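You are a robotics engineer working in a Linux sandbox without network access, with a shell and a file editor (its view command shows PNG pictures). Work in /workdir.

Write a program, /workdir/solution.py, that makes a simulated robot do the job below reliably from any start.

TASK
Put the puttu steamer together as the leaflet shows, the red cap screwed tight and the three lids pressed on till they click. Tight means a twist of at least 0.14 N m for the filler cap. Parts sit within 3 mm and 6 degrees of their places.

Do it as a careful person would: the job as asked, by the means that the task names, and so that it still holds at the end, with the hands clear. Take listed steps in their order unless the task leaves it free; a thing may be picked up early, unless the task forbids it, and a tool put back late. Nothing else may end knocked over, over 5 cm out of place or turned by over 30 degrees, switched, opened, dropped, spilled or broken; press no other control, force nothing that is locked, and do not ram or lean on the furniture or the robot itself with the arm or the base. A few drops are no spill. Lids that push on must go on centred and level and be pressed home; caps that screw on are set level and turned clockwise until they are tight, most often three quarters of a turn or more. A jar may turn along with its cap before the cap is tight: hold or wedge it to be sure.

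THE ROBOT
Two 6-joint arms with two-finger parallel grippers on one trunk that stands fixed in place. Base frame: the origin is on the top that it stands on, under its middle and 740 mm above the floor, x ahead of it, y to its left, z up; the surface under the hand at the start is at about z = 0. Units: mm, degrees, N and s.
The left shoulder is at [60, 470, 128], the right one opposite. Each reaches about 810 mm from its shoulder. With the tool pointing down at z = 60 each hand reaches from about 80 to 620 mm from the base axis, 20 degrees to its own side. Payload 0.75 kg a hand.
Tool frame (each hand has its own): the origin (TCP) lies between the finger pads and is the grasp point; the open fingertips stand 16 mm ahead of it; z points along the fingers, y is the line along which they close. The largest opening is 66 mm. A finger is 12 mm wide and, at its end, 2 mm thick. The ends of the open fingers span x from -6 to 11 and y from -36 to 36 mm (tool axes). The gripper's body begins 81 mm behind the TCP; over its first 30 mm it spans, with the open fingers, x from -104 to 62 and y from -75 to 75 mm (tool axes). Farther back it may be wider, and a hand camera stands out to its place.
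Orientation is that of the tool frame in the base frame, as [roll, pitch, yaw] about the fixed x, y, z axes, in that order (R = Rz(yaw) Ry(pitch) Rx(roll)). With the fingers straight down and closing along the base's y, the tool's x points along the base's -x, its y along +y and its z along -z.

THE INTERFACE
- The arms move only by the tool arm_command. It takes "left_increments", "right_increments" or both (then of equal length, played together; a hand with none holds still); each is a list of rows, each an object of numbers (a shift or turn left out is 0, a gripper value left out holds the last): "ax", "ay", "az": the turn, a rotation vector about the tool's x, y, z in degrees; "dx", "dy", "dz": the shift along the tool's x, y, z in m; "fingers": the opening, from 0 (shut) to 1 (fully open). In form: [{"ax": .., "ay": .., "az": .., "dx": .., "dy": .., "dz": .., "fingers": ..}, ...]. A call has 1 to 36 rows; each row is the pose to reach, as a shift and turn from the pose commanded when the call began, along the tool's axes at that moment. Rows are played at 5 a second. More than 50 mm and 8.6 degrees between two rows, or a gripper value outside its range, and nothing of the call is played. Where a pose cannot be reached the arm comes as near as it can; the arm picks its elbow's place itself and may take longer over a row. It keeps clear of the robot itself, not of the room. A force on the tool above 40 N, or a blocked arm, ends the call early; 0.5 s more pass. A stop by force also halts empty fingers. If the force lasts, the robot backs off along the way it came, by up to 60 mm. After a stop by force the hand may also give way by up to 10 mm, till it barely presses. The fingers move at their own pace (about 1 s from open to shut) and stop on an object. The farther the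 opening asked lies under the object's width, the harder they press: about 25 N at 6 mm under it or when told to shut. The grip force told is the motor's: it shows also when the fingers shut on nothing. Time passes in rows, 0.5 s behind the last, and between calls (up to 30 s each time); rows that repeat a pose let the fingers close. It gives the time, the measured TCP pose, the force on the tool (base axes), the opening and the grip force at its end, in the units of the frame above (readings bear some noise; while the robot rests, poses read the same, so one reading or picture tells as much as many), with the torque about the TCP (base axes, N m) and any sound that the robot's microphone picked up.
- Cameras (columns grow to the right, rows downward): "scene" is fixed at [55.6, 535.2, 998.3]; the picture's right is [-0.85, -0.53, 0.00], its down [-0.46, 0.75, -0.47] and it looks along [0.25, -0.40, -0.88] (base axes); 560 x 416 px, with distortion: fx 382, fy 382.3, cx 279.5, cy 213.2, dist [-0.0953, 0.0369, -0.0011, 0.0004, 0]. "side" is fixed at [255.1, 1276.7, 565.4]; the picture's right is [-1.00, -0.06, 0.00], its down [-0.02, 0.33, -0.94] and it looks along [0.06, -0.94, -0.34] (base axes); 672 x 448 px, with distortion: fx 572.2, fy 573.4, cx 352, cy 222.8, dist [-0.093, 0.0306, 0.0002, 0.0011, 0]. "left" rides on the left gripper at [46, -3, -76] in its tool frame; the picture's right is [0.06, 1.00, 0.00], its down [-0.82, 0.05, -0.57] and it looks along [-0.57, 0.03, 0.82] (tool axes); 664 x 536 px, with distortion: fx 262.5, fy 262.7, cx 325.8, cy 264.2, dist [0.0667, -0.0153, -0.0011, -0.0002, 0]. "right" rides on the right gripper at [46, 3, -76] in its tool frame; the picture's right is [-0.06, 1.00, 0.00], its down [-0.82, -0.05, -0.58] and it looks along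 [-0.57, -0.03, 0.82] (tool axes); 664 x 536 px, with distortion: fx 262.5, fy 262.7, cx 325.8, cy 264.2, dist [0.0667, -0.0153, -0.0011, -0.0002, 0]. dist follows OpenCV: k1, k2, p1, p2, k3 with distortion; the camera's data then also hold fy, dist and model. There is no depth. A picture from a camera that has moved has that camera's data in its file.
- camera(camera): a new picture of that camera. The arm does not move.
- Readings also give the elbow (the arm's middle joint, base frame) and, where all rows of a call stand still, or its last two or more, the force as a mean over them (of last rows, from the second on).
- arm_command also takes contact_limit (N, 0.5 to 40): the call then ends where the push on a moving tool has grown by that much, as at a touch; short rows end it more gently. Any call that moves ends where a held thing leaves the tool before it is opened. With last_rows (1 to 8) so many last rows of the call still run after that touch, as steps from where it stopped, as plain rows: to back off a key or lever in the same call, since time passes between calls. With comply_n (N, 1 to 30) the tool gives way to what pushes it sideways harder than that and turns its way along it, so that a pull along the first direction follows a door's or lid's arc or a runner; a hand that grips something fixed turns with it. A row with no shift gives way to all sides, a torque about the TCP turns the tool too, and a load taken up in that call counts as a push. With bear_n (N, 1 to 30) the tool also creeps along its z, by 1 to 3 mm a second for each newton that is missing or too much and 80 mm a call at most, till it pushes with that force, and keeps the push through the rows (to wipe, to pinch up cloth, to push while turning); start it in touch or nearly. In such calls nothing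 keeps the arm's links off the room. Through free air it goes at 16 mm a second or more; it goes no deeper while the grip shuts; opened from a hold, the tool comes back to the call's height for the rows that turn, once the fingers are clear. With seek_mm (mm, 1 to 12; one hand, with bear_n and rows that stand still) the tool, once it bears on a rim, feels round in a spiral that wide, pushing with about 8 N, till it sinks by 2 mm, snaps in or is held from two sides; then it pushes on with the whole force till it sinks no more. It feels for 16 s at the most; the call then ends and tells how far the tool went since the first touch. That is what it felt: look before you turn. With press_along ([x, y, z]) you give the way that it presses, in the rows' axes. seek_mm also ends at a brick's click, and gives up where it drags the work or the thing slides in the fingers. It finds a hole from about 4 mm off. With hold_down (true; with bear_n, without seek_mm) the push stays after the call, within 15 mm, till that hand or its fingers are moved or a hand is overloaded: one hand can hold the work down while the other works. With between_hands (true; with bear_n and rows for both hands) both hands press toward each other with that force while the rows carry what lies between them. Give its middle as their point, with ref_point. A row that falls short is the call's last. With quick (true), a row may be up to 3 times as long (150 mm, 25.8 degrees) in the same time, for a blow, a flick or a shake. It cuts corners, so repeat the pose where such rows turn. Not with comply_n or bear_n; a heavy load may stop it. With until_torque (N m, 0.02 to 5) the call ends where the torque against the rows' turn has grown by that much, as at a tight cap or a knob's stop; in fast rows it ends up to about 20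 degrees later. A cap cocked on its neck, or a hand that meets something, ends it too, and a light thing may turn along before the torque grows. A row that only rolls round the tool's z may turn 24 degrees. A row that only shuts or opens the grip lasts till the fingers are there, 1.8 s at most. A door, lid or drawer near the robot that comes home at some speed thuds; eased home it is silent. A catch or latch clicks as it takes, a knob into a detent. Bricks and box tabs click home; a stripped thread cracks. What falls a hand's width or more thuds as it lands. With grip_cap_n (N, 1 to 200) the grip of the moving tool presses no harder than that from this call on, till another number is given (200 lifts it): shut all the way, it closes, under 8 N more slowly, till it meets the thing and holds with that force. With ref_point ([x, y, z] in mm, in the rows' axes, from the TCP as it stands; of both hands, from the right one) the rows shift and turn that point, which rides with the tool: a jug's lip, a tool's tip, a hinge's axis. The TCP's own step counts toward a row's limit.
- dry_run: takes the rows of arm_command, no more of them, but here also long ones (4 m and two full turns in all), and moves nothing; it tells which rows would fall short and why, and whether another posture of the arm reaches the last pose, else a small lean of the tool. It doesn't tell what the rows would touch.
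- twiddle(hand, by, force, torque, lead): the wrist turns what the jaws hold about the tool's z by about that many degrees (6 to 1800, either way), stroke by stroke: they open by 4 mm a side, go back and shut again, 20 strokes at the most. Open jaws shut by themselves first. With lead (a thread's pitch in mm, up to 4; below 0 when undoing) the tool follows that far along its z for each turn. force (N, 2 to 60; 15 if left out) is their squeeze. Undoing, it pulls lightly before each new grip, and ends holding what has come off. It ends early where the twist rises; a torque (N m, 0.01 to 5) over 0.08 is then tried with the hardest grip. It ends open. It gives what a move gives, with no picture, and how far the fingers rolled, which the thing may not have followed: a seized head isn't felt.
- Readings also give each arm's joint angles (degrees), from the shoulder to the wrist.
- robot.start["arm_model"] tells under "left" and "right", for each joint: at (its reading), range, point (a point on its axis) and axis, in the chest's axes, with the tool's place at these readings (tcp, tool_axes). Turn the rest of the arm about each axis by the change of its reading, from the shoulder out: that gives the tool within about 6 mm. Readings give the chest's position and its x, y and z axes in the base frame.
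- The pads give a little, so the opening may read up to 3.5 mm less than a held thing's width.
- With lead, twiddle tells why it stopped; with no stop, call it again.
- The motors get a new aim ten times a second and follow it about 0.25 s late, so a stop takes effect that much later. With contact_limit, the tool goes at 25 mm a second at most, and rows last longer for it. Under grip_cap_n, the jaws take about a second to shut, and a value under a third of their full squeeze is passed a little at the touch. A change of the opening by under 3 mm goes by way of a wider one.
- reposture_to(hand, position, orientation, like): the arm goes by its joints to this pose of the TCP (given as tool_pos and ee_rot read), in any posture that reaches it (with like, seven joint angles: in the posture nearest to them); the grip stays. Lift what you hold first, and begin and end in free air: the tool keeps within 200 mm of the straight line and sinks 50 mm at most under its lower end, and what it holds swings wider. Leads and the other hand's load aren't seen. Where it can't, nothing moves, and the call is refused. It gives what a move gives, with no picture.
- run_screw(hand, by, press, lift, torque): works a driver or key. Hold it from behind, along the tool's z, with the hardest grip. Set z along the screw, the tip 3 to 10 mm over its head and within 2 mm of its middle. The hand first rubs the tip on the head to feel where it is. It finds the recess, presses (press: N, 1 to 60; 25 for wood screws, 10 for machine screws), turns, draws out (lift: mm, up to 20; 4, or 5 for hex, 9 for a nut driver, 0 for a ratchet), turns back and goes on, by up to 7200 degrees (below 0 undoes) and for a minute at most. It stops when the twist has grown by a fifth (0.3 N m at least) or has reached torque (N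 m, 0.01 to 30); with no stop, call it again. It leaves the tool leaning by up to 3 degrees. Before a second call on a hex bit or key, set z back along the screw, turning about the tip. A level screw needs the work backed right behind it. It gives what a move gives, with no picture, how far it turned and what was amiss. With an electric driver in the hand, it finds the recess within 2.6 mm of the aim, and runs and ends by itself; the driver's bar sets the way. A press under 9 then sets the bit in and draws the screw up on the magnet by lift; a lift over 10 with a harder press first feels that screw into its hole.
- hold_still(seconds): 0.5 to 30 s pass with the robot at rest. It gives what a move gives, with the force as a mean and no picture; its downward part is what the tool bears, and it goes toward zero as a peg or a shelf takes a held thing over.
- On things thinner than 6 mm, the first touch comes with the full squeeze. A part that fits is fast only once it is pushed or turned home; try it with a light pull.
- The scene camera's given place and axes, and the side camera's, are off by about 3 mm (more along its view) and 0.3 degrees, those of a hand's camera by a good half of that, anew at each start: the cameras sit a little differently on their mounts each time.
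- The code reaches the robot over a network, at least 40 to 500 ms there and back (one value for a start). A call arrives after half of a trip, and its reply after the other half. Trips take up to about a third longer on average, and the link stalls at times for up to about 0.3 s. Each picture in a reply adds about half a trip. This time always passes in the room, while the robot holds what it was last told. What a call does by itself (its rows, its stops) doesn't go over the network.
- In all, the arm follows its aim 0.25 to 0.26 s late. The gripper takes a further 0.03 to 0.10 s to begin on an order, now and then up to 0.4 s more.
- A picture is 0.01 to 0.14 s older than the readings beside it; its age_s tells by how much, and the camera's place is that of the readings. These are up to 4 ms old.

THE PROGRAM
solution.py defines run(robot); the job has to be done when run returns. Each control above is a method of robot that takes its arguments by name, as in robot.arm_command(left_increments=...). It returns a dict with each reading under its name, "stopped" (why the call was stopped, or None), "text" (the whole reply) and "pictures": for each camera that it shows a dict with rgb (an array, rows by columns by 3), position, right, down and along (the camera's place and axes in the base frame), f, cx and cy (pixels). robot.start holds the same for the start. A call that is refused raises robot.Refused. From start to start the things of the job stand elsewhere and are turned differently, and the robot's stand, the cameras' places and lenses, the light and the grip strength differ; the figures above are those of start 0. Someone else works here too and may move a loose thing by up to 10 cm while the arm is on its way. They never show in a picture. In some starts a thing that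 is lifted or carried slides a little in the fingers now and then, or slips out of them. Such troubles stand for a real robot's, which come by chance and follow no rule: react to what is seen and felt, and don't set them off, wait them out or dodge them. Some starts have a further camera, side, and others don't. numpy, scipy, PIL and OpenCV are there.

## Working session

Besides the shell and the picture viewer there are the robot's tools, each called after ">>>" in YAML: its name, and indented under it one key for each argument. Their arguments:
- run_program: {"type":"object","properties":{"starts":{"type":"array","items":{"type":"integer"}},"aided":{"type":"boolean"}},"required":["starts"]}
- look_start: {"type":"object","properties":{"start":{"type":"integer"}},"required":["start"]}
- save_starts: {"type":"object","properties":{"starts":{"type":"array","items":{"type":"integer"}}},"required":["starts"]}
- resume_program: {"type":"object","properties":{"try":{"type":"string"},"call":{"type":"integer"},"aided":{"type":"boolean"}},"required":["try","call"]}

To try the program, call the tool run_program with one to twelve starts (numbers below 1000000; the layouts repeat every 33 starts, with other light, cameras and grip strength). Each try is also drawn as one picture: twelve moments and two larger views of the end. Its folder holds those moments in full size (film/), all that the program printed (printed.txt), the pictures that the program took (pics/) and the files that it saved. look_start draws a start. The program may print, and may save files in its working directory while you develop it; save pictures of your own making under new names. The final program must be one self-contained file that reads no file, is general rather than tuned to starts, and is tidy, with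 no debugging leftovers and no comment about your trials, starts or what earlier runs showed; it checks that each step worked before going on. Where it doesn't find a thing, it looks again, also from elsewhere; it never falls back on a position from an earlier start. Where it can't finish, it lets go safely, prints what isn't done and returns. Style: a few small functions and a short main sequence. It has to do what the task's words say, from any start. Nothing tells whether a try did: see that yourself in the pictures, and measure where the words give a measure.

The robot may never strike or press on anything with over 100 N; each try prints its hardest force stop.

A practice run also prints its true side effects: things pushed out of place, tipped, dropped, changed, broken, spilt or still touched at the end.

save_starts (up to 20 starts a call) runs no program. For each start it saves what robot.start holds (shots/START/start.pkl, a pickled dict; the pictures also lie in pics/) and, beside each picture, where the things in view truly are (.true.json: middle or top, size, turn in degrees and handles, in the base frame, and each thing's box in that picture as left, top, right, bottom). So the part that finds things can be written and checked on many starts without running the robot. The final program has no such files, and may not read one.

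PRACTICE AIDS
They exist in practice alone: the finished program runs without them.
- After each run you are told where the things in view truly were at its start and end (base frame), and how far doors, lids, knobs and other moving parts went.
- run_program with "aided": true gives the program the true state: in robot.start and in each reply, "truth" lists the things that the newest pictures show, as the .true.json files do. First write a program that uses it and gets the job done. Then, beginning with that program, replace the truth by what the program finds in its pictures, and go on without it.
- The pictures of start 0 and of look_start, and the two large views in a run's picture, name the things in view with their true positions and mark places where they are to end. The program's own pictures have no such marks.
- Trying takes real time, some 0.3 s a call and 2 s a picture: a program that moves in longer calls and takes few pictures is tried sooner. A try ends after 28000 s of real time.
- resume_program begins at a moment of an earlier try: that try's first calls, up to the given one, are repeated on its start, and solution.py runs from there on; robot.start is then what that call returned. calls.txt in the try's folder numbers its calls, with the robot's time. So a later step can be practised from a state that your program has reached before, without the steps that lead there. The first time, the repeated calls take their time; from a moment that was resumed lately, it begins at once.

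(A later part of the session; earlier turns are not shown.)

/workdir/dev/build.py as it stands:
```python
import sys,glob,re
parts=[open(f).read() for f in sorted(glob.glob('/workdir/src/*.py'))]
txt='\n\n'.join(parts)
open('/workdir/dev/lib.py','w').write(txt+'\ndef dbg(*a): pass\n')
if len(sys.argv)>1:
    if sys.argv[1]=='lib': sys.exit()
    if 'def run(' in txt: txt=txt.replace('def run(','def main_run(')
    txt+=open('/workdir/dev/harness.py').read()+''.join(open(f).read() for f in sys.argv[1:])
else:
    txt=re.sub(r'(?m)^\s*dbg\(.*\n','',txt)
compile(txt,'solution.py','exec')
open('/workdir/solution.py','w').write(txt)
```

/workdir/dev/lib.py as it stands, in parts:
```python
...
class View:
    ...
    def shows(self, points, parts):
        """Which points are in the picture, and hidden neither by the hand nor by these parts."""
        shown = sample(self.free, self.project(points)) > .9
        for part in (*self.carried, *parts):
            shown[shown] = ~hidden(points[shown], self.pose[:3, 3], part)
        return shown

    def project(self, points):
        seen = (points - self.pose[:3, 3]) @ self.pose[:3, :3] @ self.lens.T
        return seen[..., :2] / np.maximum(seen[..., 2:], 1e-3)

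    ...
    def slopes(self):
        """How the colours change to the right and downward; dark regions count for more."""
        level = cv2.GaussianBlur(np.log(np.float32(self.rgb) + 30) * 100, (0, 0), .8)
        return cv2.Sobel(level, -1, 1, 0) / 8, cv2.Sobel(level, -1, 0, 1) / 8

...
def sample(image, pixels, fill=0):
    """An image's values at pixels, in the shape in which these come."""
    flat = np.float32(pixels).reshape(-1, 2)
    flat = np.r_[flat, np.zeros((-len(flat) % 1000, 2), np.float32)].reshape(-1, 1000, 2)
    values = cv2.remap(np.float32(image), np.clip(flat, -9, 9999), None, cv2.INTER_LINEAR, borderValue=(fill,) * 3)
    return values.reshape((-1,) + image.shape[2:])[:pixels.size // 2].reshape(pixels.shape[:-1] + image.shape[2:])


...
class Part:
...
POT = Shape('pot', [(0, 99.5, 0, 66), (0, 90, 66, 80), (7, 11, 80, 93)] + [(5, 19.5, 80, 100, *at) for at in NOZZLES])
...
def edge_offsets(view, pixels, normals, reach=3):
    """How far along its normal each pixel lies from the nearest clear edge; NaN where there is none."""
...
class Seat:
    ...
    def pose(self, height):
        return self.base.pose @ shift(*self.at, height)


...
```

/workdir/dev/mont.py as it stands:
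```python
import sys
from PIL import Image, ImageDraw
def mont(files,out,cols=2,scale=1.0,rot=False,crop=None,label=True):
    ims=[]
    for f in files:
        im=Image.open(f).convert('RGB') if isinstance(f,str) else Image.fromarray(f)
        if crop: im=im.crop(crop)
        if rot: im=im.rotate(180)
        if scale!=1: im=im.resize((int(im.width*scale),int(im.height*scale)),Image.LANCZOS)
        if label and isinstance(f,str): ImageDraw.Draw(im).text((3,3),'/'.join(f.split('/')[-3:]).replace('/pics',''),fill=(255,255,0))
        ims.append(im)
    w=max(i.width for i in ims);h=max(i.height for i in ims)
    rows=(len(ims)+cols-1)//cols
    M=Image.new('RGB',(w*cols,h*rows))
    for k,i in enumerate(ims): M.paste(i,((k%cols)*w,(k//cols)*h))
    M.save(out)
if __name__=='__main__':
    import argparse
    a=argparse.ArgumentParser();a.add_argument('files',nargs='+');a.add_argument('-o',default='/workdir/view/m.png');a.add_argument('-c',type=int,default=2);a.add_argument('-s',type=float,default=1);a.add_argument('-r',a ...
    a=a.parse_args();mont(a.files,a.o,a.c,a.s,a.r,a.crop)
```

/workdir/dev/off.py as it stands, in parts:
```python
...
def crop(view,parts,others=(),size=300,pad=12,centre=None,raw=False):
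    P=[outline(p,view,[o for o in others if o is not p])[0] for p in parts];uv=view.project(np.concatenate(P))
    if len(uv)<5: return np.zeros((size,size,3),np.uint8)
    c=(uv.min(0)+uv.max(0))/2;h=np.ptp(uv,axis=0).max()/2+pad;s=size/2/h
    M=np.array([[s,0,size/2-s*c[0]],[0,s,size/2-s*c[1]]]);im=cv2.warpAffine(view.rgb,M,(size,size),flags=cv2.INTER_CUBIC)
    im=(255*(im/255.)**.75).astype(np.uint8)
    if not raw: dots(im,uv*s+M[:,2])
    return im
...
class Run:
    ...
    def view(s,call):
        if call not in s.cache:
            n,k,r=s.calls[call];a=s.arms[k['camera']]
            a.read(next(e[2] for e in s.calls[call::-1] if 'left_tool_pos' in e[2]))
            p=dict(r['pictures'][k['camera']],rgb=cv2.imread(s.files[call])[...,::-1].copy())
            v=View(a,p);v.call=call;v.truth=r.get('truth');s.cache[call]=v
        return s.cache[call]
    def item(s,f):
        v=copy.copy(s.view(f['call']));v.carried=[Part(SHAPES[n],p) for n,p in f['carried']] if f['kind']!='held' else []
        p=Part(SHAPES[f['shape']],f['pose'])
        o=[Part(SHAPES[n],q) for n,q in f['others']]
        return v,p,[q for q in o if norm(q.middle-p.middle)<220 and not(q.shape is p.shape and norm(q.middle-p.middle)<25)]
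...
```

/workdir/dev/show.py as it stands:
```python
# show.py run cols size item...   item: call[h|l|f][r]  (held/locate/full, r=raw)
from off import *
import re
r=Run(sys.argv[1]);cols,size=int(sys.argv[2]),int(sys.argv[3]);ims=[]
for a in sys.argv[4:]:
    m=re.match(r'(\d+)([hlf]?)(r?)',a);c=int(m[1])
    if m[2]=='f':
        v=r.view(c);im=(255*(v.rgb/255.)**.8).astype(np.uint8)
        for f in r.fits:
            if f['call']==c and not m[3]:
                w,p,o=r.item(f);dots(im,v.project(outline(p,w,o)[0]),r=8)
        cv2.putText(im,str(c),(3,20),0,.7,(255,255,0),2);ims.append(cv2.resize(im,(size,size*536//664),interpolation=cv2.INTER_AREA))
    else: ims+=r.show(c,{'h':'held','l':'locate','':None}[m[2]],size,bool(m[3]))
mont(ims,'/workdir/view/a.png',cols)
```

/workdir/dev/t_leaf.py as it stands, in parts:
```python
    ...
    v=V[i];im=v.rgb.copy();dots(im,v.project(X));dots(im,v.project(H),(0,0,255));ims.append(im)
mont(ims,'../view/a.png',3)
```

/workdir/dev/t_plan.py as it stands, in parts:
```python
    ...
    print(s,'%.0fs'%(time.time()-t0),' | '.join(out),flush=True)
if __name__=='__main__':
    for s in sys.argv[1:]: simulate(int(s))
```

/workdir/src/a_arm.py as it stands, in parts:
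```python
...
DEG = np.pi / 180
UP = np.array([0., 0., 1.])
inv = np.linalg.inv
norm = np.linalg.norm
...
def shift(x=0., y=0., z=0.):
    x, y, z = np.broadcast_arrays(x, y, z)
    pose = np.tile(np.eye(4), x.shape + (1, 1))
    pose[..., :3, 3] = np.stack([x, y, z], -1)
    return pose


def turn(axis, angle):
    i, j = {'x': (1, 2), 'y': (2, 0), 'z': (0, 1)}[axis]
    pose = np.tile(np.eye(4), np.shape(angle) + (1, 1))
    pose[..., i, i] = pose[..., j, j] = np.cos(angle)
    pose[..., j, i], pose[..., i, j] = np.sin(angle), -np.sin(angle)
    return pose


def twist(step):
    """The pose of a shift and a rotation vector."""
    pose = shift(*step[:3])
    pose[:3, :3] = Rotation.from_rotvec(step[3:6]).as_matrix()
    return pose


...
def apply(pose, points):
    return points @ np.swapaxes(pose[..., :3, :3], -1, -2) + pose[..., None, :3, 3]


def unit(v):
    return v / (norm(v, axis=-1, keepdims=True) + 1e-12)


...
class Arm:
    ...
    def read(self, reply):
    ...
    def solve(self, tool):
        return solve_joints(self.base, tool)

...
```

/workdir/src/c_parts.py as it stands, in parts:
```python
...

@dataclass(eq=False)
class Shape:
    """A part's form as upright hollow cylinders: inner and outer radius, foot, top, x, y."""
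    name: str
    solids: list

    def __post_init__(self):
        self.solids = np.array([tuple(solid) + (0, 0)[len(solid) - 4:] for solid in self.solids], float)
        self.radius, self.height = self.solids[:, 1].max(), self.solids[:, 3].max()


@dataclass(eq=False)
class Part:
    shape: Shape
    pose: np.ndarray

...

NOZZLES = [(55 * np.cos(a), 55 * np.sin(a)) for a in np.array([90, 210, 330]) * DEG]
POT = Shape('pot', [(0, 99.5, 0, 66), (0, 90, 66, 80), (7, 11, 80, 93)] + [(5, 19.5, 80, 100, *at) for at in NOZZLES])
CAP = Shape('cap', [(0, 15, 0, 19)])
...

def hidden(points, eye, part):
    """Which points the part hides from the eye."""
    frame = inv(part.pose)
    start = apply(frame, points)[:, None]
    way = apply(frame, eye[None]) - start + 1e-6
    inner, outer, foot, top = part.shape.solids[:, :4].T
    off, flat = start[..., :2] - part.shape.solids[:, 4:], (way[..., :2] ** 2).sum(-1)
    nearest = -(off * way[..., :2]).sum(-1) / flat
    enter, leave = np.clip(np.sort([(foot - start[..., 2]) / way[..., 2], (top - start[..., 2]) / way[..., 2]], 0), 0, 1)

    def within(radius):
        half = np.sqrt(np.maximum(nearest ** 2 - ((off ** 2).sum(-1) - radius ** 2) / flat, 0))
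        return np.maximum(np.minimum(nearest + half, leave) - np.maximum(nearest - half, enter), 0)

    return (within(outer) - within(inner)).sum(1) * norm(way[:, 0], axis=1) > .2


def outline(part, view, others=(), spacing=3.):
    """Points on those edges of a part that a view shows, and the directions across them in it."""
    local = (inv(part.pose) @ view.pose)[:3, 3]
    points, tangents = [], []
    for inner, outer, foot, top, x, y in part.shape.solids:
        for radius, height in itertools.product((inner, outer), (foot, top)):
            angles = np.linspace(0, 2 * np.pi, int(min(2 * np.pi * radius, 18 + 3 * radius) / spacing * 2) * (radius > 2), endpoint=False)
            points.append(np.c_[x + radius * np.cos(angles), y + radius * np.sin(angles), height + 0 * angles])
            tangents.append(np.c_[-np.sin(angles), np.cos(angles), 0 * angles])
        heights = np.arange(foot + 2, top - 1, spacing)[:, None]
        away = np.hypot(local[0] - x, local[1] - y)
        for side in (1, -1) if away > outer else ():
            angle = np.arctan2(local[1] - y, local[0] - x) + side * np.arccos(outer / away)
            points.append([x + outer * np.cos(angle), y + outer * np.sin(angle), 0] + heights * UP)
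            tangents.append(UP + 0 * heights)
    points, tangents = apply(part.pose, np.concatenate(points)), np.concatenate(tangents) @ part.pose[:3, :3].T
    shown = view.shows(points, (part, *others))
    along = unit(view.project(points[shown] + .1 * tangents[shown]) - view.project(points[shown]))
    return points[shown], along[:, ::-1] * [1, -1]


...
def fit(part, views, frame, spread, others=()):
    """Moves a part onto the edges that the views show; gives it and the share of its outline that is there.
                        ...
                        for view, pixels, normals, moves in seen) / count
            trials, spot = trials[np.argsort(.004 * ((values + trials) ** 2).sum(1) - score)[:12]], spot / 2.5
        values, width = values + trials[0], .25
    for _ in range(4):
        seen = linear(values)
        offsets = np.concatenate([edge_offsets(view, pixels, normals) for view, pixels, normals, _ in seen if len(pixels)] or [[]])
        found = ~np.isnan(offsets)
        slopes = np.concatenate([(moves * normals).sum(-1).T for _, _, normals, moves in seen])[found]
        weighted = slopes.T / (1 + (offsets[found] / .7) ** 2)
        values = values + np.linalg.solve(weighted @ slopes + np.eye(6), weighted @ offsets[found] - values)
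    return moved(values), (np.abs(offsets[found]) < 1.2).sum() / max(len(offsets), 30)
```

View /workdir/view/a.png

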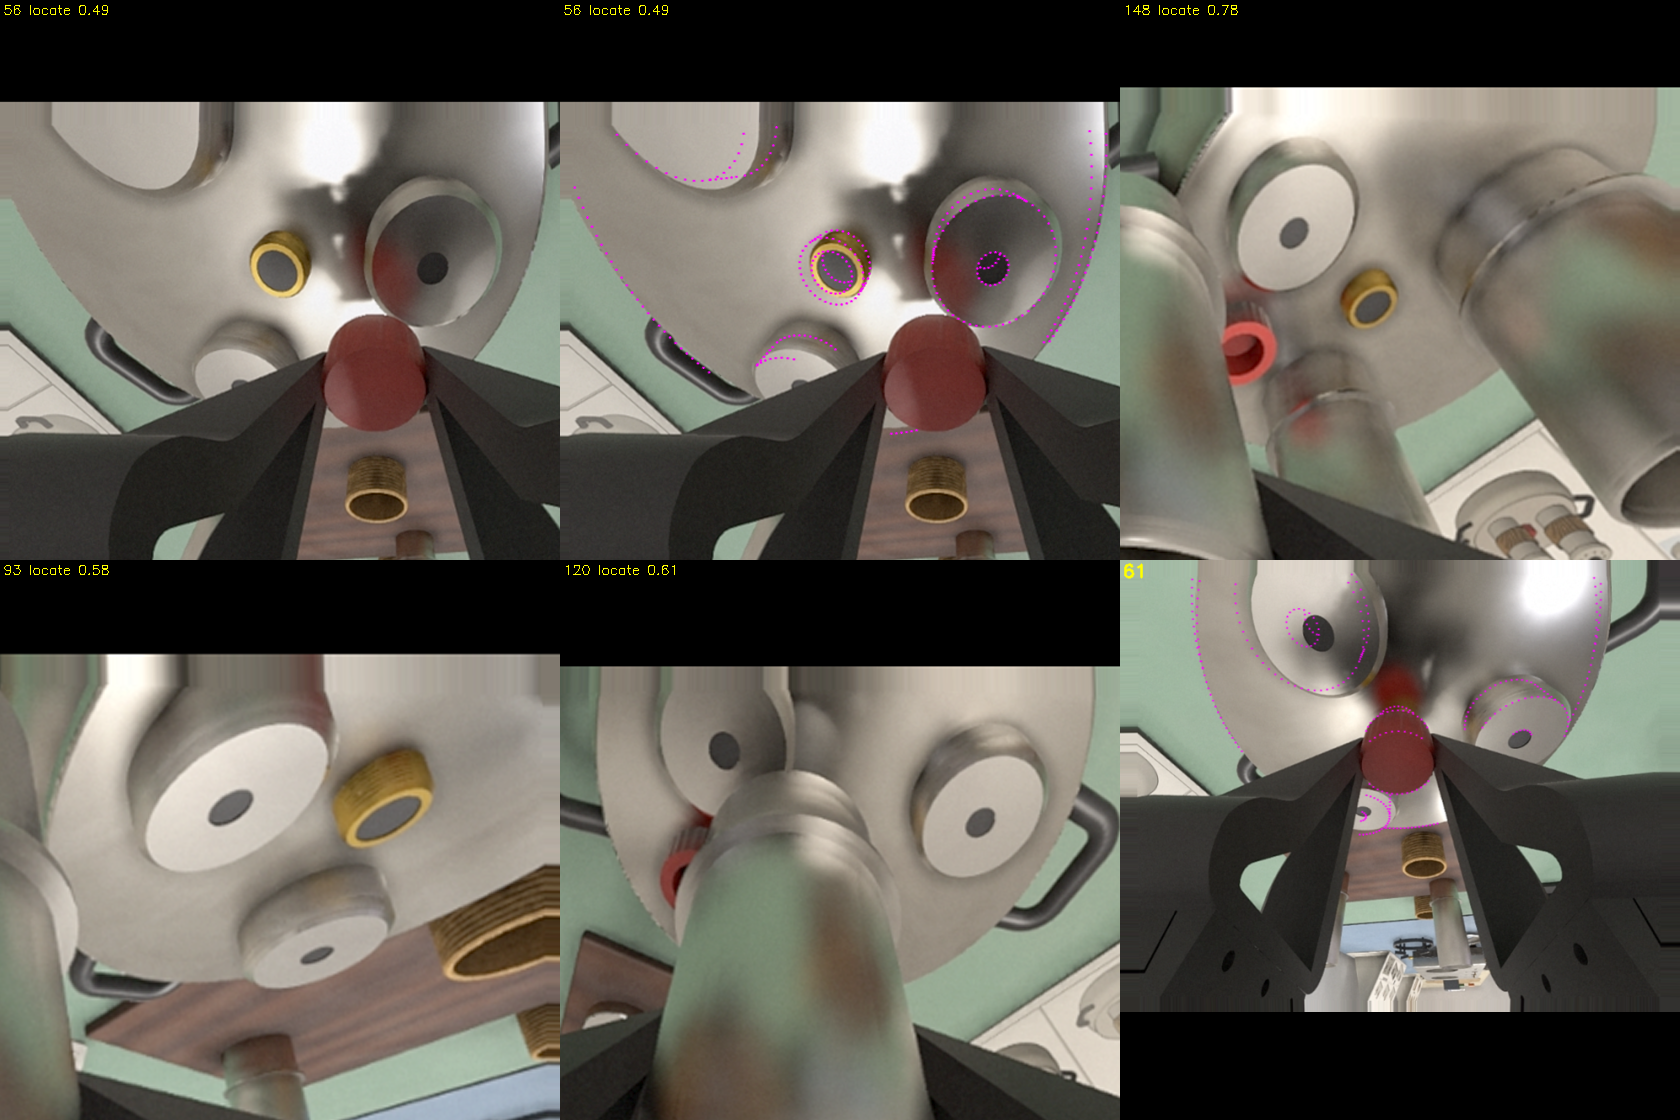

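```bash
cd /workdir; python3 - <<'E'
def sub(f,a,b):
    t=open(f).read(); assert a in t,(f,a); open(f,'w').write(t.replace(a,b,1))
t=open('src/c_parts.py').read()
a=t.index('@dataclass(eq=False)\nclass Shape');b=t.index('@dataclass(eq=False)\nclass Part')
t=t[:a]+'''@dataclass(eq=False)
class Shape:
    """A part's form: upright hollow cylinders, and the circles at which it shows an edge."""
    name: str
    solids: list        # inner and outer radius, foot, top, x, y
    rings: list = ()    # radius, height, x, y
    sides: list = ()    # radius, foot and top of the stretches whose silhouettes show

    def __post_init__(self):
        self.solids = np.array([tuple(solid) + (0, 0)[len(solid) - 4:] for solid in self.solids], float)
        self.rings = [tuple(ring) + (0, 0)[len(ring) - 2:] for ring in self.rings]
        self.radius, self.height = self.solids[:, 1].max(), self.solids[:, 3].max()


'''+t[b:]
a=t.index('POT = Shape');b=t.index('def hidden')
t=t[:a]+'''POT = Shape('pot', [(0, 99.5, 0, 66), (0, 88, 66, 82), (0, 9, 82, 94)] + [(0, r, 82, top, *at) for at in NOZZLES for r, top in ((22, 96), (19, 100))],
            [(9.2, 94.5), (7, 94.5)] + [(r, 100, *at) for at in NOZZLES for r in (5, 19.5)])
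CAP = Shape('cap', [(0, 15, 0, 19)], [(15, 0), (15, 19)], [(15, 0, 19)])
TUBE = Shape('tube', [(23.75, 25.25, 0, 125), (25.25, 29, 32, 35)],
             [(23.75, 0), (25.25, 0), (23.75, 125), (25.25, 125), (29, 32), (29, 35)], [(25.25, 0, 30), (25.25, 37, 125)])
SIEVE = Shape('sieve', [(0, 21.5, 0, 1.5), (0, 1.5, 1.5, 74), (0, 5.5, 74, 88)],
              [(21.5, 0), (21.5, 1.5), (5.5, 74), (5.5, 88)], [(1.5, 2, 74), (5.5, 74, 88)])
COIR = Shape('coir grip', [(26.25, 30, 0, 40)], [(26.25, 0), (30, 0), (26.25, 40), (30, 40)], [(30, 0, 40)])
LID = Shape('lid', [(0, 29, 0, 14), (0, 8, 14, 31)], [(29, 0), (29, 14), (8, 14), (8, 31)], [(29, 0, 14), (8, 14, 31)])


'''+t[b:]
a=t.index('    local = (inv(part.pose) @ view.pose)');b=t.index('    points, tangents = apply(part.pose')
t=t[:a]+'''    eye = (inv(part.pose) @ view.pose)[:3, 3]
    points, tangents = [], []
    for radius, height, x, y in part.shape.rings:
        angles = np.linspace(0, 2 * np.pi, int((18 + 3 * radius) / spacing * 2), endpoint=False)
        points.append(np.c_[x + radius * np.cos(angles), y + radius * np.sin(angles), height + 0 * angles])
        tangents.append(np.c_[-np.sin(angles), np.cos(angles), 0 * angles])
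    for (radius, foot, top), side in itertools.product(part.shape.sides, (1, -1)):
        if norm(eye[:2]) > radius:
            angle = np.arctan2(eye[1], eye[0]) + side * np.arccos(radius / norm(eye[:2]))
            heights = np.arange(foot + 2, top - 1, spacing)[:, None]
            points.append([radius * np.cos(angle), radius * np.sin(angle), 0] + heights * UP)
            tangents.append(UP + 0 * heights)
'''+t[b:]
t=t.replace('''        weighted = slopes.T / (1 + (offsets[found] / .7) ** 2)
''','''        weighted = slopes.T / (1 + (offsets[found] / .7) ** 2) * min(1, 80 * len(views) / max(len(offsets), 1))
''')
open('src/c_parts.py','w').write(t)
E
python3 dev/build.py lib; cat > dev/t_hough.py <<'E'
from off import *
def items(runs,name,kinds=('locate','held'),minscore=.35,maxcall=9999):
    out=[]
    for rn in runs:
        r=Run(rn)
        for f in r.fits:
            if f['shape']==name and f['kind'] in kinds and f['score']>minscore and f['call']<maxcall: out.append(r.item(f)+(f,))
    return out
def hough(its,rs,zs,centres=((0,0),),selfhide=True):
    A=np.zeros((len(zs),len(rs)));N=A*0;ang=np.arange(0,360,7.5)*DEG
    Z,R,G=np.meshgrid(zs,rs,ang,indexing='ij')
    for v,p,o,f in its:
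        for c in centres:
            P=apply(p.pose,np.stack([c[0]+R*np.cos(G),c[1]+R*np.sin(G),Z],-1).reshape(-1,3));T=np.stack([-np.sin(G),np.cos(G),0*G],-1).reshape(-1,3)@p.pose[:3,:3].T
            uv=v.project(P);n=unit(v.project(P+.1*T)-uv)[:,::-1]*[1,-1]
            ok=sample(v.free,uv)>.9
            g=norm(sample(v.slopes[0],uv)*n[:,:1]+sample(v.slopes[1],uv)*n[:,1:],axis=-1)
            A+=(np.sqrt(g)*ok).reshape(R.shape).sum(-1);N+=ok.reshape(R.shape).sum(-1)
    return A/np.maximum(N,1)
def draw(H,rs,zs,s=None):
    H=(H-np.percentile(H,5))/(H.max()-np.percentile(H,5));s=s or 14
    im=cv2.resize(cv2.applyColorMap(np.uint8(np.clip(H,0,1)*255),cv2.COLORMAP_INFERNO)[::-1,:,::-1],(int(len(rs)*(rs[1]-rs[0])*s),int(len(zs)*(zs[1]-zs[0])*s)),interpolation=cv2.INTER_CUBIC).copy()
    pk=np.argwhere((H==ndimage.maximum_filter(H,5))&(H>.4))
    for i,j in pk: cv2.putText(im,'%.1f,%.1f'%(rs[j],zs[i]),(max(0,int((rs[j]-rs[0])*s)-30),im.shape[0]-int((zs[i]-zs[0])*s)-10),0,.42,(0,255,255))
    print([(round(float(rs[j]),2),round(float(zs[i]),2),round(float(H[i,j]),2)) for i,j in pk])
    return im
if __name__=='__main__':
    its=items(['010_start32','010_start1','010_start10'],'pot');I=[]
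    for v,p,o,f in its:
        q,sc=fit(p,[v],shift(*p.middle),np.array([3,3,3,2*DEG,2*DEG,2*DEG]),o)
        print(f['call'],q.middle,'t%.1f %.2f'%(np.arccos(q.pose[2,2])/DEG,sc))
        if sc>.7: I.append((v,q,o,f))
    ims=[]
    for rs,zs,c in ((np.arange(2,28,.25),np.arange(76,104,.5),NOZZLES),(np.arange(2,20,.25),np.arange(76,104,.5),[(0,0)]),(np.arange(76,104,.5),np.arange(56,90,1),[(0,0)])):
        ims.append(draw(hough(I,rs,zs,c),rs,zs,16))
    mont(ims,'../view/a.png',3)
E
cd dev; python3 t_hough.py
```

```text
56 [302.9  -86.77  46.41] t6.6 0.74
59 [301.85 -87.51  45.91] t3.4 0.58
61 [303.46 -91.33  49.61] t2.4 0.72
66 [305.72 -92.72  47.87] t1.8 0.51
93 [300.5  -80.61  51.72] t2.2 0.84
96 [300.32 -81.15  51.46] t0.3 0.94
98 [300.79 -81.14  51.25] t0.9 0.84
120 [303.88 -79.41  50.73] t1.2 0.73
123 [305.73 -79.09  50.14] t2.2 0.91
125 [306.46 -78.04  52.36] t0.8 0.98
148 [306.8  -76.56  51.61] t0.9 1.00
151 [307.65 -77.12  50.68] t1.1 0.00
153 [307.73 -77.14  50.72] t1.2 0.00
56 [365.48 -97.13  48.28] t2.2 0.65
59 [365.65 -96.94  48.01] t3.6 0.73
61 [365.5  -97.17  48.05] t3.7 0.73
66 [367.71 -98.27  49.  ] t2.8 0.78
71 [370.09 -98.29  49.03] t2.3 0.78
76 [370.51 -98.5   48.67] t2.5 0.69
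81 [ 375.5  -103.97   49.33] t1.9 0.68
86 [ 372.96 -114.42   51.02] t0.7 0.58
56 [317.05   7.83  47.75] t3.1 0.57
59 [317.26   6.26  48.87] t3.0 0.56
61 [316.41   6.41  49.27] t2.7 0.64
66 [315.94   4.34  49.01] t3.1 0.60
[(21.75, 98.0, 0.42), (4.75, 100.0, 1.0), (19.5, 100.0, 0.68)]
[(5.0, 76.0, 0.45), (10.75, 86.5, 0.85), (10.75, 90.5, 0.78), (9.0, 94.0, 0.9), (7.25, 94.5, 1.0)]
[(103.5, 78.0, 0.63), (100.5, 80.0, 0.61), (97.5, 82.0, 0.6), (102.0, 83.0, 0.55), (99.0, 85.0, 0.5), (88.5, 88.0, 1.0), (96.0, 88.0, 0.5)]
```

View /workdir/view/a.png

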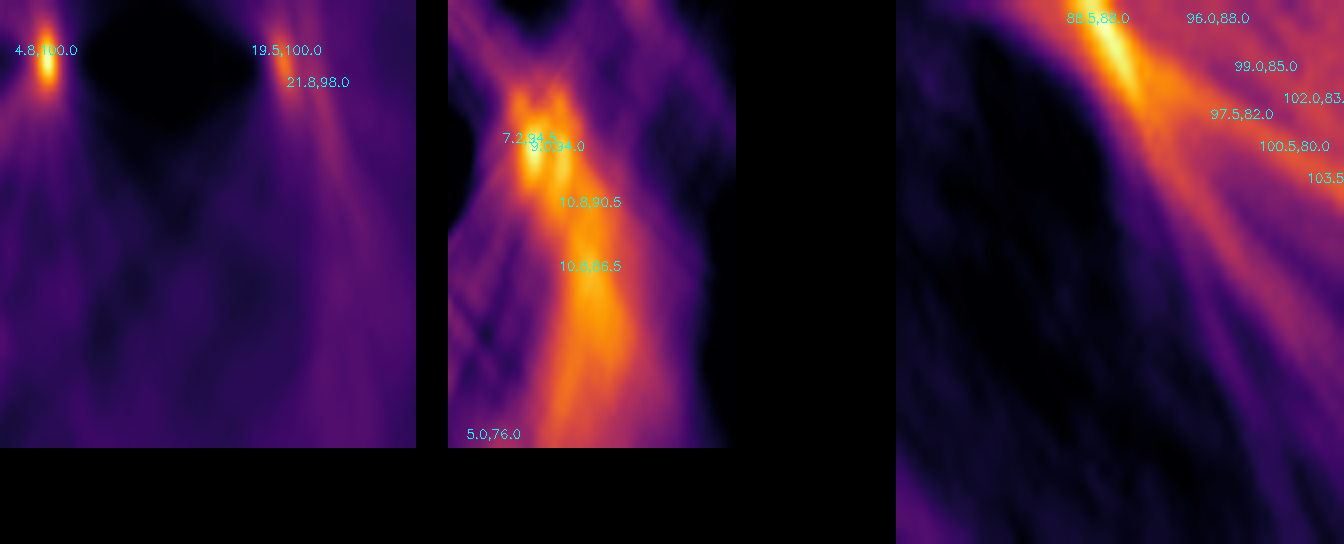

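```bash
cd /workdir/dev; cat > t_ba.py <<'E'
from t_hough import *
ANG=np.arange(0,360,7.5)*DEG
def pts(rings,sides,pose,view):
    P=[];T=[];L=[];eye=(inv(pose)@view.pose)[:3,3]
    for i,(r,z,*c) in enumerate(rings):
        x,y=c or (0,0);P.append(np.c_[x+r*np.cos(ANG),y+r*np.sin(ANG),z+0*ANG]);T.append(np.c_[-np.sin(ANG),np.cos(ANG),0*ANG]);L+=[i]*len(ANG)
    for i,(r,a,b) in enumerate(sides):
        for s in(1,-1):
            an=np.arctan2(eye[1],eye[0])+s*np.arccos(min(1,r/norm(eye[:2])));h=np.linspace(a+2,b-2,10)
            P.append(np.c_[r*np.cos(an)+0*h,r*np.sin(an)+0*h,h]);T.append(UP+0*h[:,None]);L+=[len(rings)+i]*10
    return apply(pose,np.concatenate(P)),np.concatenate(T)@pose[:3,:3].T,np.array(L)
def ba(groups,build,par,spread,iters=8,fixed=(),reach=3,prior=2.):
    """groups: list of (pose,[(view,others)]); build(par)->(solids,rings,sides)"""
    names=[k for k in par if k not in fixed];par=dict(par);par0=dict(par);vals=np.zeros((len(groups),6));n=len(names)
    for it in range(iters):
        J=[];R=[];stat=[]
        for g,(pose0,vs) in enumerate(groups):
            c=shift(*apply(pose0,np.array([[0,0,build(par)[0][0][3]/2]]))[0])
            mv=lambda x:c@twist(x*spread)@inv(c)@pose0
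            for v,o in vs:
                so,ri,si=build(par);pose=mv(vals[g]);P,T,L=pts(ri,si,pose,v);ok=v.shows(P,[Part(Shape('x',so),pose),*o])
                if ok.sum()<5: continue
                uv=v.project(P[ok]);nr=unit(v.project(P[ok]+.1*T[ok])-uv)[:,::-1]*[1,-1];off=edge_offsets(v,uv,nr,reach if it<iters//2 else 2)
                row=np.zeros((ok.sum(),n+6*len(groups)))
                for j,k in enumerate(names):
                    _,r2,s2=build(dict(par,**{k:par[k]+.01}));row[:,j]=((v.project(pts(r2,s2,pose,v)[0][ok])-uv)*nr).sum(1)*100
                for j in range(6):
                    row[:,n+6*g+j]=((v.project(pts(ri,si,mv(vals[g]+np.eye(6)[j]*.01),v)[0][ok])-uv)*nr).sum(1)*100
                f=~np.isnan(off);w=1/(1+(off[f]/.7)**2);J.append(row[f]*np.sqrt(w)[:,None]);R.append(off[f]*np.sqrt(w));stat.append(np.c_[L[ok],off])
        J=np.concatenate(J)*.6;R=np.concatenate(R)*.6;W=np.r_[[1/prior**2]*n,[1.]*(6*len(groups))];x0=np.r_[[par[k]-par0[k] for k in names],vals.ravel()]
        d=np.linalg.solve(J.T@J+np.diag(W),J.T@R-W*x0)
        for j,k in enumerate(names): par[k]+=d[j]
        vals+=d[n:].reshape(-1,6)
    S=np.concatenate(stat);so,ri,si=build(par)
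    print({k:round(float(x),2) for k,x in par.items()})
    for i,e in enumerate(list(ri)+list(si)):
        o=S[S[:,0]==i,1]
        if len(o): print('  ',np.round(e,1),'n',len(o),'hit %.2f'%(np.abs(o)<1).mean(),'mad %.2f'%np.nanmedian(np.abs(o)))
    poses=[]
    for g,(pose0,vs) in enumerate(groups):
        c=shift(*apply(pose0,np.array([[0,0,so[0][3]/2]]))[0]);poses.append(c@twist(vals[g]*spread)@inv(c)@pose0)
    return par,poses
def level(pose):
    return shift(*pose[:3,3])@turn('z',np.arctan2(pose[1,0],pose[0,0]))
def grouped(its,gap=6,flat=True):
    G=[];last=None
    for v,p,o,f in its:
        key=(id(v.arm),)
        if last is None or key!=last[0] or not 0<f['call']-last[1]<=gap or norm(p.middle-last[2])>8: G.append([None,[]])
        G[-1][0]=shift(*p.middle)@level(p.pose*[1,1,1,0]+shift()*[0,0,0,1])@shift(z=-p.shape.height/2) if flat and p.pose[2,2]>.99 else p.pose;G[-1][1].append((v,o));last=(key,f['call'],p.middle)
    return G
if __name__=='__main__':
    its=[i for i in items(['010_start32','010_start1','010_start10'],'pot') if not 62<i[3]['call']<90]
    G=grouped(its);sp=np.array([3,3,3,.3*DEG,.3*DEG,2*DEG])
    for g in G: g[0]=fit(Part(POT,g[0]),[v for v,o in g[1]],shift(*g[0][:3,3]),sp,g[1][0][1])[0].pose
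    def build(p):
        N=[(p['R']*np.cos(a),p['R']*np.sin(a)) for a in np.array([90,210,330])*DEG]
        return [(0,99.5,0,66),(0,88,66,80),(0,8.5,82,p['zn']-.3)]+[(0,19,82,99.7,*a) for a in N],[(p['no'],p['zn']),(p['ni'],p['zn'])]+[(p[k],100,*a) for a in N for k in('h','d')],[]
    par,poses=ba(G,build,dict(R=55,no=9.2,ni=7,zn=94.5,h=4.9,d=19.5),sp)
    for q in poses: print(q[:3,3],np.arccos(q[2,2])/DEG)
    I=[(v,Part(POT,q),o,None) for q,g in zip(poses,G) for v,o in g[1]];ims=[];N=np.array(NOZZLES)*par['R']/55
    for rs,zs,c in ((np.arange(2,28,.25),np.arange(76,104,.5),N),(np.arange(2,20,.25),np.arange(76,104,.5),[(0,0)]),(np.arange(76,104,.5),np.arange(66,96,1),[(0,0)])):
        ims.append(draw(hough(I,rs,zs,c),rs,zs,16))
    so,ri,si=build(par);S=Shape('p',so,ri+[(10.5,82),(10.5,92)]+[(22,82,*a) for a in N],si)
    ims+=[crop(I[k][0],[Part(S,I[k][1].pose)],I[k][2],450) for k in(0,3,9)]
    mont(ims,'../view/a.png',3)
E
python3 t_ba.py
```

```text
{'R': 52.13, 'no': 8.82, 'ni': 6.78, 'zn': 93.93, 'h': 4.82, 'd': 19.62}
   [ 8.8 93.9] n 219 hit 0.79 mad 0.33
   [ 6.8 93.9] n 196 hit 0.97 mad 0.31
   [  4.8 100.    0.   52.1] n 204 hit 0.93 mad 0.40
   [ 19.6 100.    0.   52.1] n 224 hit 0.94 mad 0.35
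   [  4.8 100.  -45.1 -26.1] n 422 hit 0.89 mad 0.26
   [ 19.6 100.  -45.1 -26.1] n 444 hit 0.83 mad 0.29
   [  4.8 100.   45.1 -26.1] n 510 hit 0.98 mad 0.17
   [ 19.6 100.   45.1 -26.1] n 441 hit 0.88 mad 0.30
[303.01 -92.49   2.29] 0.11576320653915145
[302.38 -78.62   1.05] 0.020838909441282482
[303.63 -77.41   2.88] 0.2774936752484821
[305.07 -75.96   1.38] 0.04168117301150766
[365.39 -96.99   0.86] 0.30452354145396865
[315.96   6.11   2.18] 0.2539760373846148
[(22.0, 97.5, 0.44), (4.75, 100.0, 1.0), (19.5, 100.0, 0.71)]
[(10.25, 84.5, 0.72), (6.75, 94.0, 1.0), (8.75, 94.0, 0.74)]
[(91.0, 81.0, 1.0)]
```

View /workdir/view/a.png

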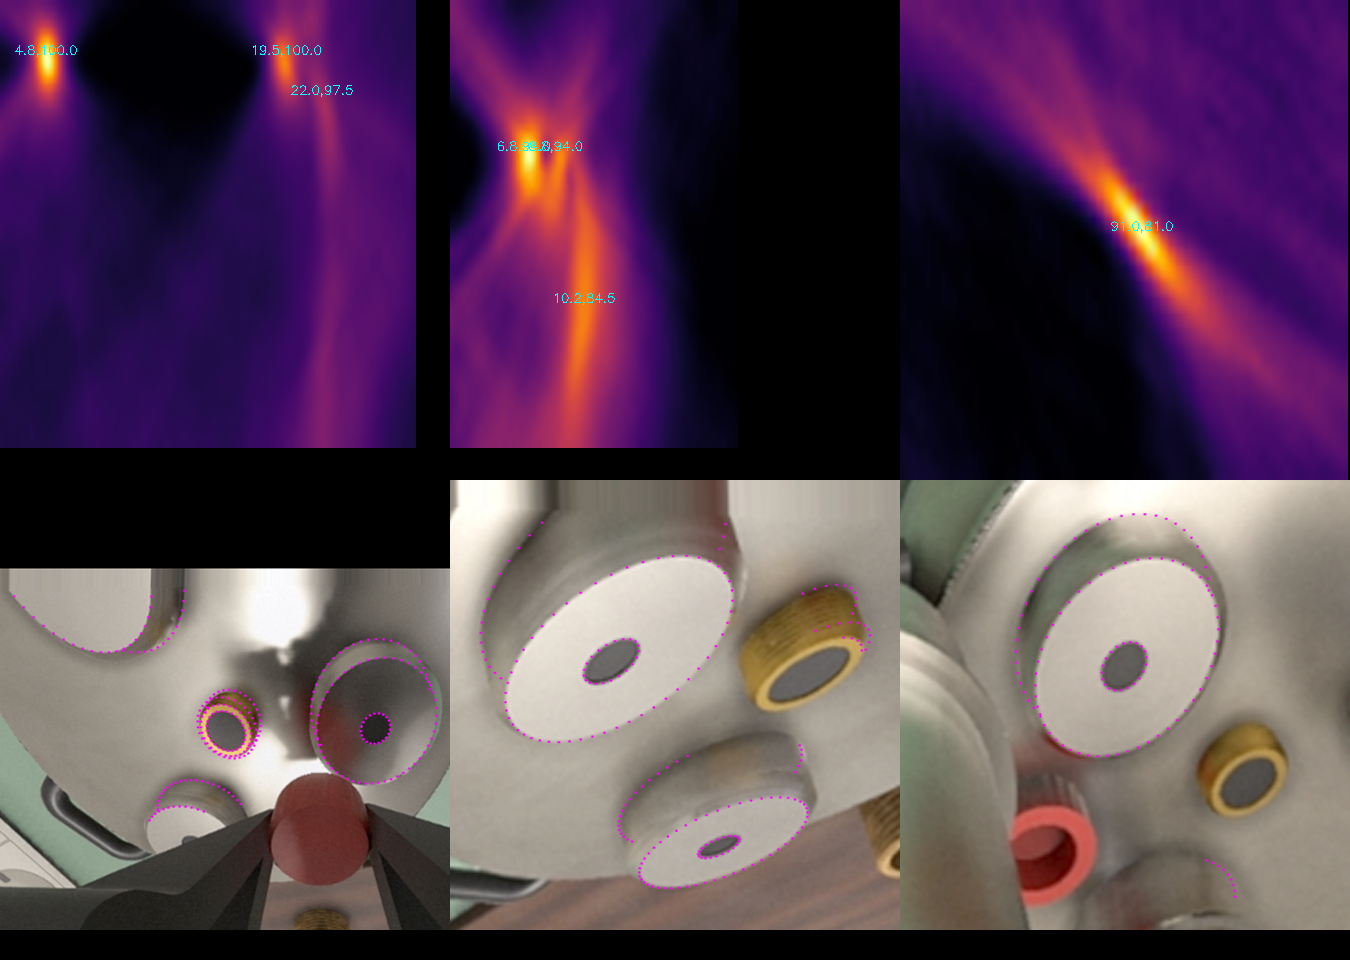

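```bash
cd /workdir; python3 - <<'E'
t=open('src/c_parts.py').read()
t=t.replace('(55 * np.cos(a), 55 * np.sin(a))','(52 * np.cos(a), 52 * np.sin(a))')
a=t.index('POT = Shape');b=t.index('CAP = Shape')
t=t[:a]+'''POT = Shape('pot', [(0, 99.5, 0, 60), (0, 90, 60, 80), (0, 8.5, 80, 93.7)]
            + [(0, r, 80, top, *at) for at in NOZZLES for r, top in ((21.5, 97), (19.3, 99.7))],
            [(91, 81), (8.8, 94), (6.8, 94)] + [(r, 100, *at) for at in NOZZLES for r in (4.85, 19.6)])
'''+t[b:]
open('src/c_parts.py','w').write(t)
E
python3 dev/build.py lib; cd dev; grep -E "(locate|held).*(coir|lid)" ../runs/010_start32/dbg.txt | awk '{printf "%s%s ",$1,substr($3,1,1)}'; python3 show.py 010_start32 5 360 48lr 56hr 112lr 120hr 175lr 167lr 178hr 274lr 286hr 295lr 329lr 342hr 342lr 353lr 162lr
```

```text
244l 246l 251h 254h 257h 259h 262h 264h 268l 272l 274l 279h 282h 284h 286h 289h 291h 295l 298l 300l 305h 308h 311h 313h 316h 318h 319h 323l 327l 329l 334h 337h 340h 342h 345h 347h 349h 353l 356l 358l 363h 366h 368h 370h 373h 375h 379l 382l 384l 389h 391h 394h 396h 399h 401h 405l 
```

View /workdir/view/a.png

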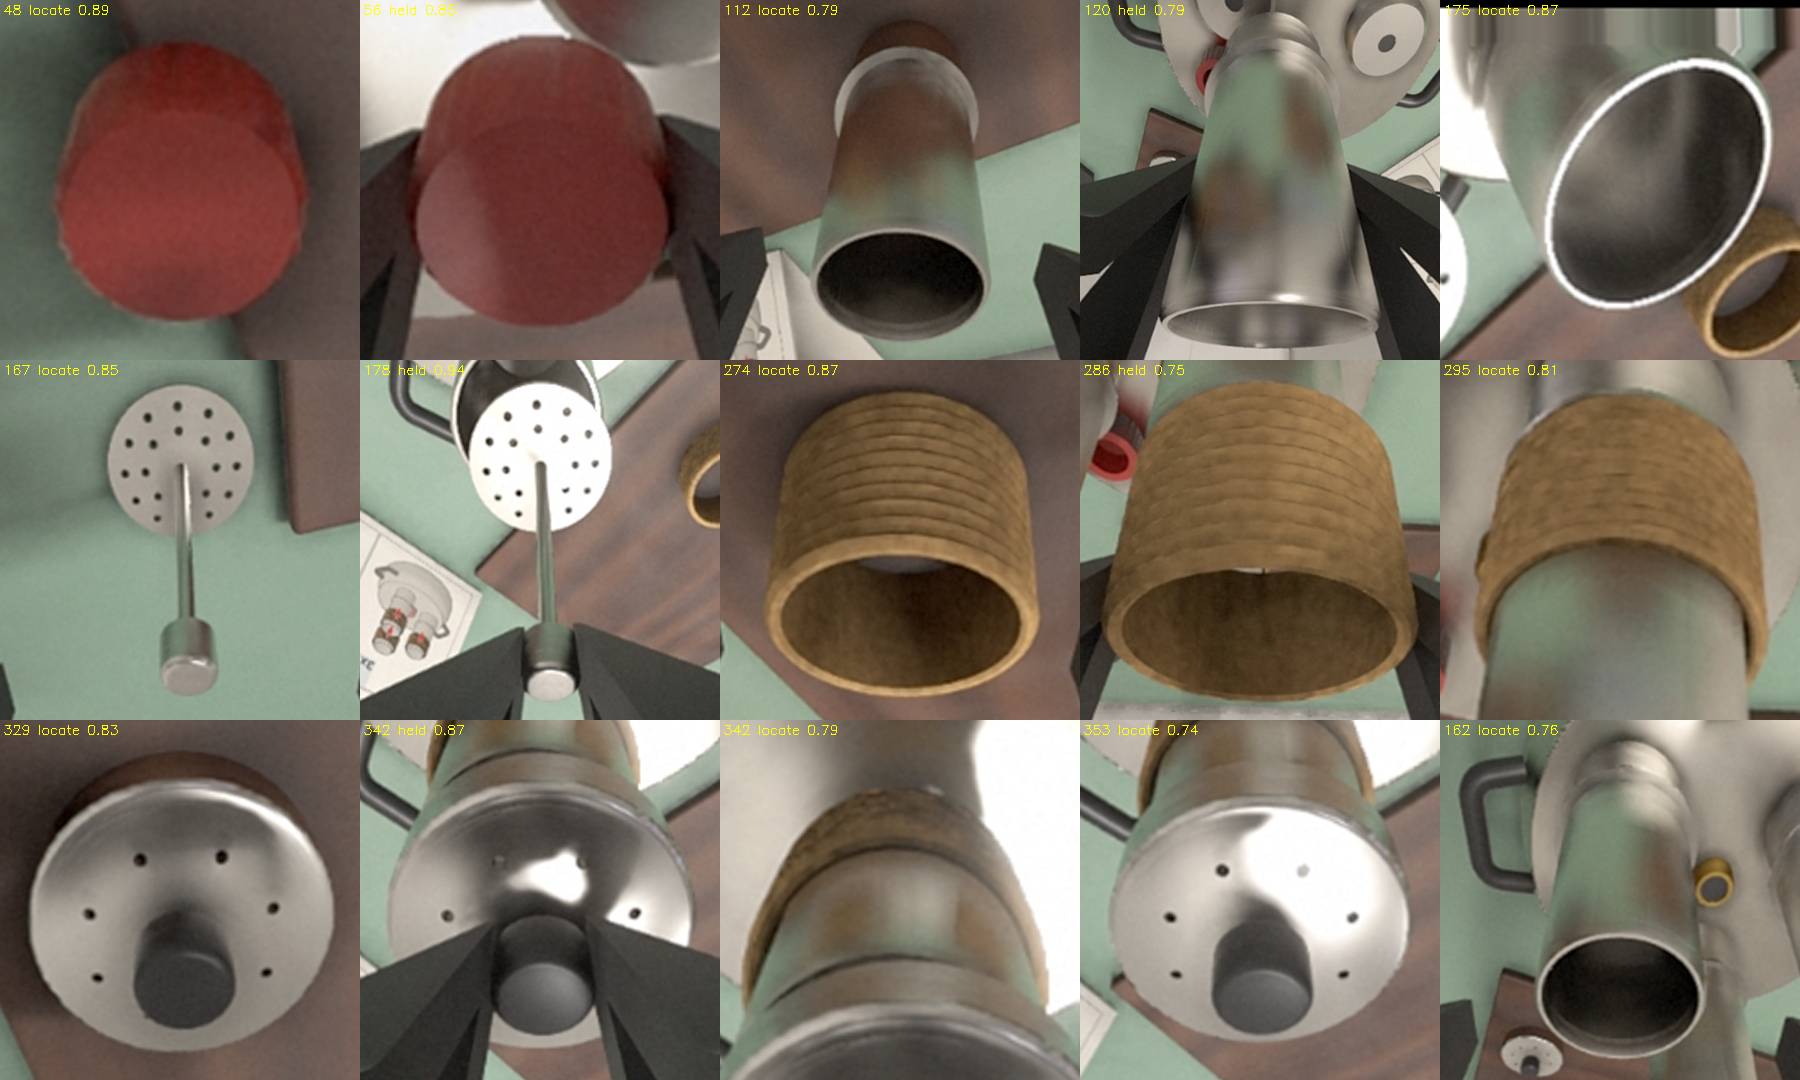

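```bash
cd /workdir/dev; cat > t_ba2.py <<'E'
from t_ba import *
RUNS=sys.argv[1:];ims=[]
def go(name,build,par,fixed=(),rng_=None):
    its=items(RUNS,name,('locate',),.6);G=grouped(its,5)
    H=items(RUNS,name,('held',),.6);G2=[[p.pose,[(v,[])]] for v,p,o,f in H[::2]]
    sp=np.array([3,3,3,1.5*DEG,1.5*DEG,0]);print(name,len(G),len(G2))
    par,poses=ba(G+G2,build,par,sp,fixed=fixed)
    print('   z',[round(float(q[2,3]),1) for q in poses[:len(G)]],'tilt',[round(float(np.arccos(q[2,2])/DEG),1) for q in poses[:len(G)]])
    so,ri,si=build(par);S=Shape(name,so,ri,si)
    I=[(v,Part(S,q),o,None) for q,g in zip(poses,G+G2) for v,o in g[1]]
    ims.append(crop(I[1][0],[I[1][1]],I[1][2],360));ims.append(crop(I[-3][0],[I[-3][1]],I[-3][2],360))
    rs,zs=rng_;h=draw(hough(I,rs,zs),rs,zs,14);ims.append(cv2.resize(h,(int(h.shape[1]*360/h.shape[0]),360))[:,-360:])
go('cap',lambda p:([(0,min(p['t'],p['b'])-.3,.3,18.7)],[(p['t'],19),(p['b'],p['zb'])],[(p['s'],1,17)]),dict(t=14.3,b=15,s=15,zb=0),rng_=(np.arange(8,20,.25),np.arange(-4,23,.5)))
go('tube',lambda p:([(24,25,0,124.8),(25,28.3,p['zb']-1.5,p['zb']-.2)],[(p['i'],125),(p['o'],125),(p['b'],p['zb']),(p['f'],p['zf']),(p['bi'],p['zbi'])],[(p['s'],0,30),(p['s'],37,115)]),dict(i=23.75,o=25.25,b=29,zb=34.5,f=25.25,zf=0,s=25.25,bi=25.4,zbi=35),rng_=(np.arange(20,32,.25),np.arange(110,130,.5)))
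go('sieve',lambda p:([(0,21,0,1.2),(0,1.2,1.5,74),(0,p['t']-.3,74,87.8)],[(p['d'],1.5),(p['t'],88),(p['b'],p['zb'])],[(p['s'],2,72),(p['k'],75,87)]),dict(d=21.5,t=5,b=5.5,zb=74,s=1.5,k=5.5),rng_=(np.arange(0,10,.25),np.arange(68,92,.5)))
go('coir grip',lambda p:([(26.6,29,0.3,39.8)],[(p['i'],40),(p['o'],p['zo']),(p['b'],p['zb']),(p['bi'],0)],[(p['s'],1,39)]),dict(i=26.25,o=30,zo=39.5,b=30,zb=0,bi=26.25,s=30),rng_=(np.arange(22,34,.25),np.arange(-4,45,.5)))
go('lid',lambda p:([(0,27,0.3,p['zt']-.2),(0,p['t']-.3,14,30.8)],[(p['t'],31),(p['o'],p['zt']),(p['b'],p['zb']),(p['kb'],p['zk'])],[(p['k'],16,30),(p['s'],1,12)]),dict(t=7.5,o=28,zt=14,b=29,zb=0,kb=8,zk=14,k=8,s=29),rng_=(np.arange(22,33,.25),np.arange(-4,22,.5)))
mont(ims,'../view/a.png',6)
E
python3 t_ba2.py 010_start32 010_start1 010_start10
```

```text
cap 4 9
{'t': 14.57, 'b': 15.14, 's': 15.33, 'zb': 0.31}
   [14.6 19. ] n 599 hit 0.74 mad 0.38
   [15.1  0.3] n 291 hit 0.85 mad 0.29
   [15.3  1.  17. ] n 138 hit 0.79 mad 0.30
   z [11.6, 8.4, 81.3, 8.0] tilt [1.1, 2.8, 1.1, 2.6]
[(15.25, 0.5, 0.52), (14.5, 19.0, 1.0)]
tube 17 12
{'i': 23.21, 'o': 24.65, 'b': 28.96, 'zb': 36.12, 'f': 25.3, 'zf': 0.22, 's': 25.34, 'bi': 25.23, 'zbi': 35.82}
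   [ 23.2 125. ] n 1647 hit 0.90 mad 0.33
   [ 24.6 125. ] n 1701 hit 0.71 mad 0.53
   [29.  36.1] n 969 hit 0.76 mad 0.34
   [25.3  0.2] n 565 hit 0.75 mad 0.31
   [25.2 35.8] n 744 hit 0.72 mad 0.35
   [25.3  0.  30. ] n 205 hit 0.77 mad 0.37
   [ 25.3  37.  115. ] n 808 hit 0.86 mad 0.30
   z [13.5, 83.2, 13.5, 83.9, 13.9, 84.8, 84.2, 84.7, 83.6, 84.0, 84.2, 85.0, 84.9, 84.8, 84.9, 13.6, 3.4] tilt [0.7, 0.9, 0.5, 0.4, 0.5, 0.2, 0.1, 0.4, 0.3, 1.0, 0.2, 0.2, 0.1, 0.4, 0.3, 0.8, 0.2]
[(23.25, 125.0, 1.0), (24.75, 125.0, 0.59)]
sieve 6 8
{'d': 21.59, 't': 5.41, 'b': 5.76, 'zb': 76.06, 's': 1.56, 'k': 5.76}
   [21.6  1.5] n 665 hit 0.90 mad 0.21
   [ 5.4 88. ] n 596 hit 0.75 mad 0.44
   [ 5.8 76.1] n 345 hit 0.72 mad 0.36
   [ 1.6  2.  72. ] n 270 hit 0.74 mad 0.49
   [ 5.8 75.  87. ] n 180 hit 0.74 mad 0.44
   z [0.3, 91.7, 13.2, 98.0, 0.8, 99.9] tilt [0.2, 1.2, 0.1, 0.2, 0.3, 0.3]
[(2.0, 68.0, 0.45), (5.75, 76.0, 0.96), (0.0, 79.5, 0.57), (2.75, 80.0, 0.65), (3.5, 82.0, 0.62), (0.25, 82.5, 0.61), (2.0, 83.5, 0.58), (5.75, 87.5, 1.0)]
coir grip 6 8
{'i': 26.15, 'o': 30.2, 'zo': 39.8, 'b': 30.19, 'zb': 2.13, 'bi': 26.72, 's': 30.15}
   [26.2 40. ] n 614 hit 0.93 mad 0.28
   [30.2 39.8] n 604 hit 0.77 mad 0.45
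   [30.2  2.1] n 375 hit 0.90 mad 0.31
   [26.7  0. ] n 147 hit 0.25 mad 1.33
   [30.1  1.  39. ] n 275 hit 0.95 mad 0.25
   z [10.1, 119.0, 12.1, 117.8, -0.5, 116.7] tilt [17.6, 2.0, 0.7, 0.4, 0.9, 0.2]
[(29.0, 38.5, 0.56), (26.25, 40.0, 1.0), (30.25, 40.0, 0.61)]
lid 4 10
{'t': 7.99, 'o': 28.27, 'zt': 14.53, 'b': 29.05, 'zb': 0.37, 'kb': 8.21, 'zk': 15.01, 'k': 8.62, 's': 28.83}
   [ 8. 31.] n 610 hit 0.79 mad 0.37
   [28.3 14.5] n 599 hit 0.65 mad 0.61
   [29.   0.4] n 379 hit 0.55 mad 0.61
   [ 8.2 15. ] n 323 hit 0.59 mad 0.77
   [ 8.6 16.  30. ] n 140 hit 0.76 mad 0.50
   [28.8  1.  12. ] n 340 hit 0.86 mad 0.33
   z [13.0, 196.8, 14.0, 13.7] tilt [0.5, 0.9, 1.8, 0.7]
[(28.75, 13.5, 1.0)]
```

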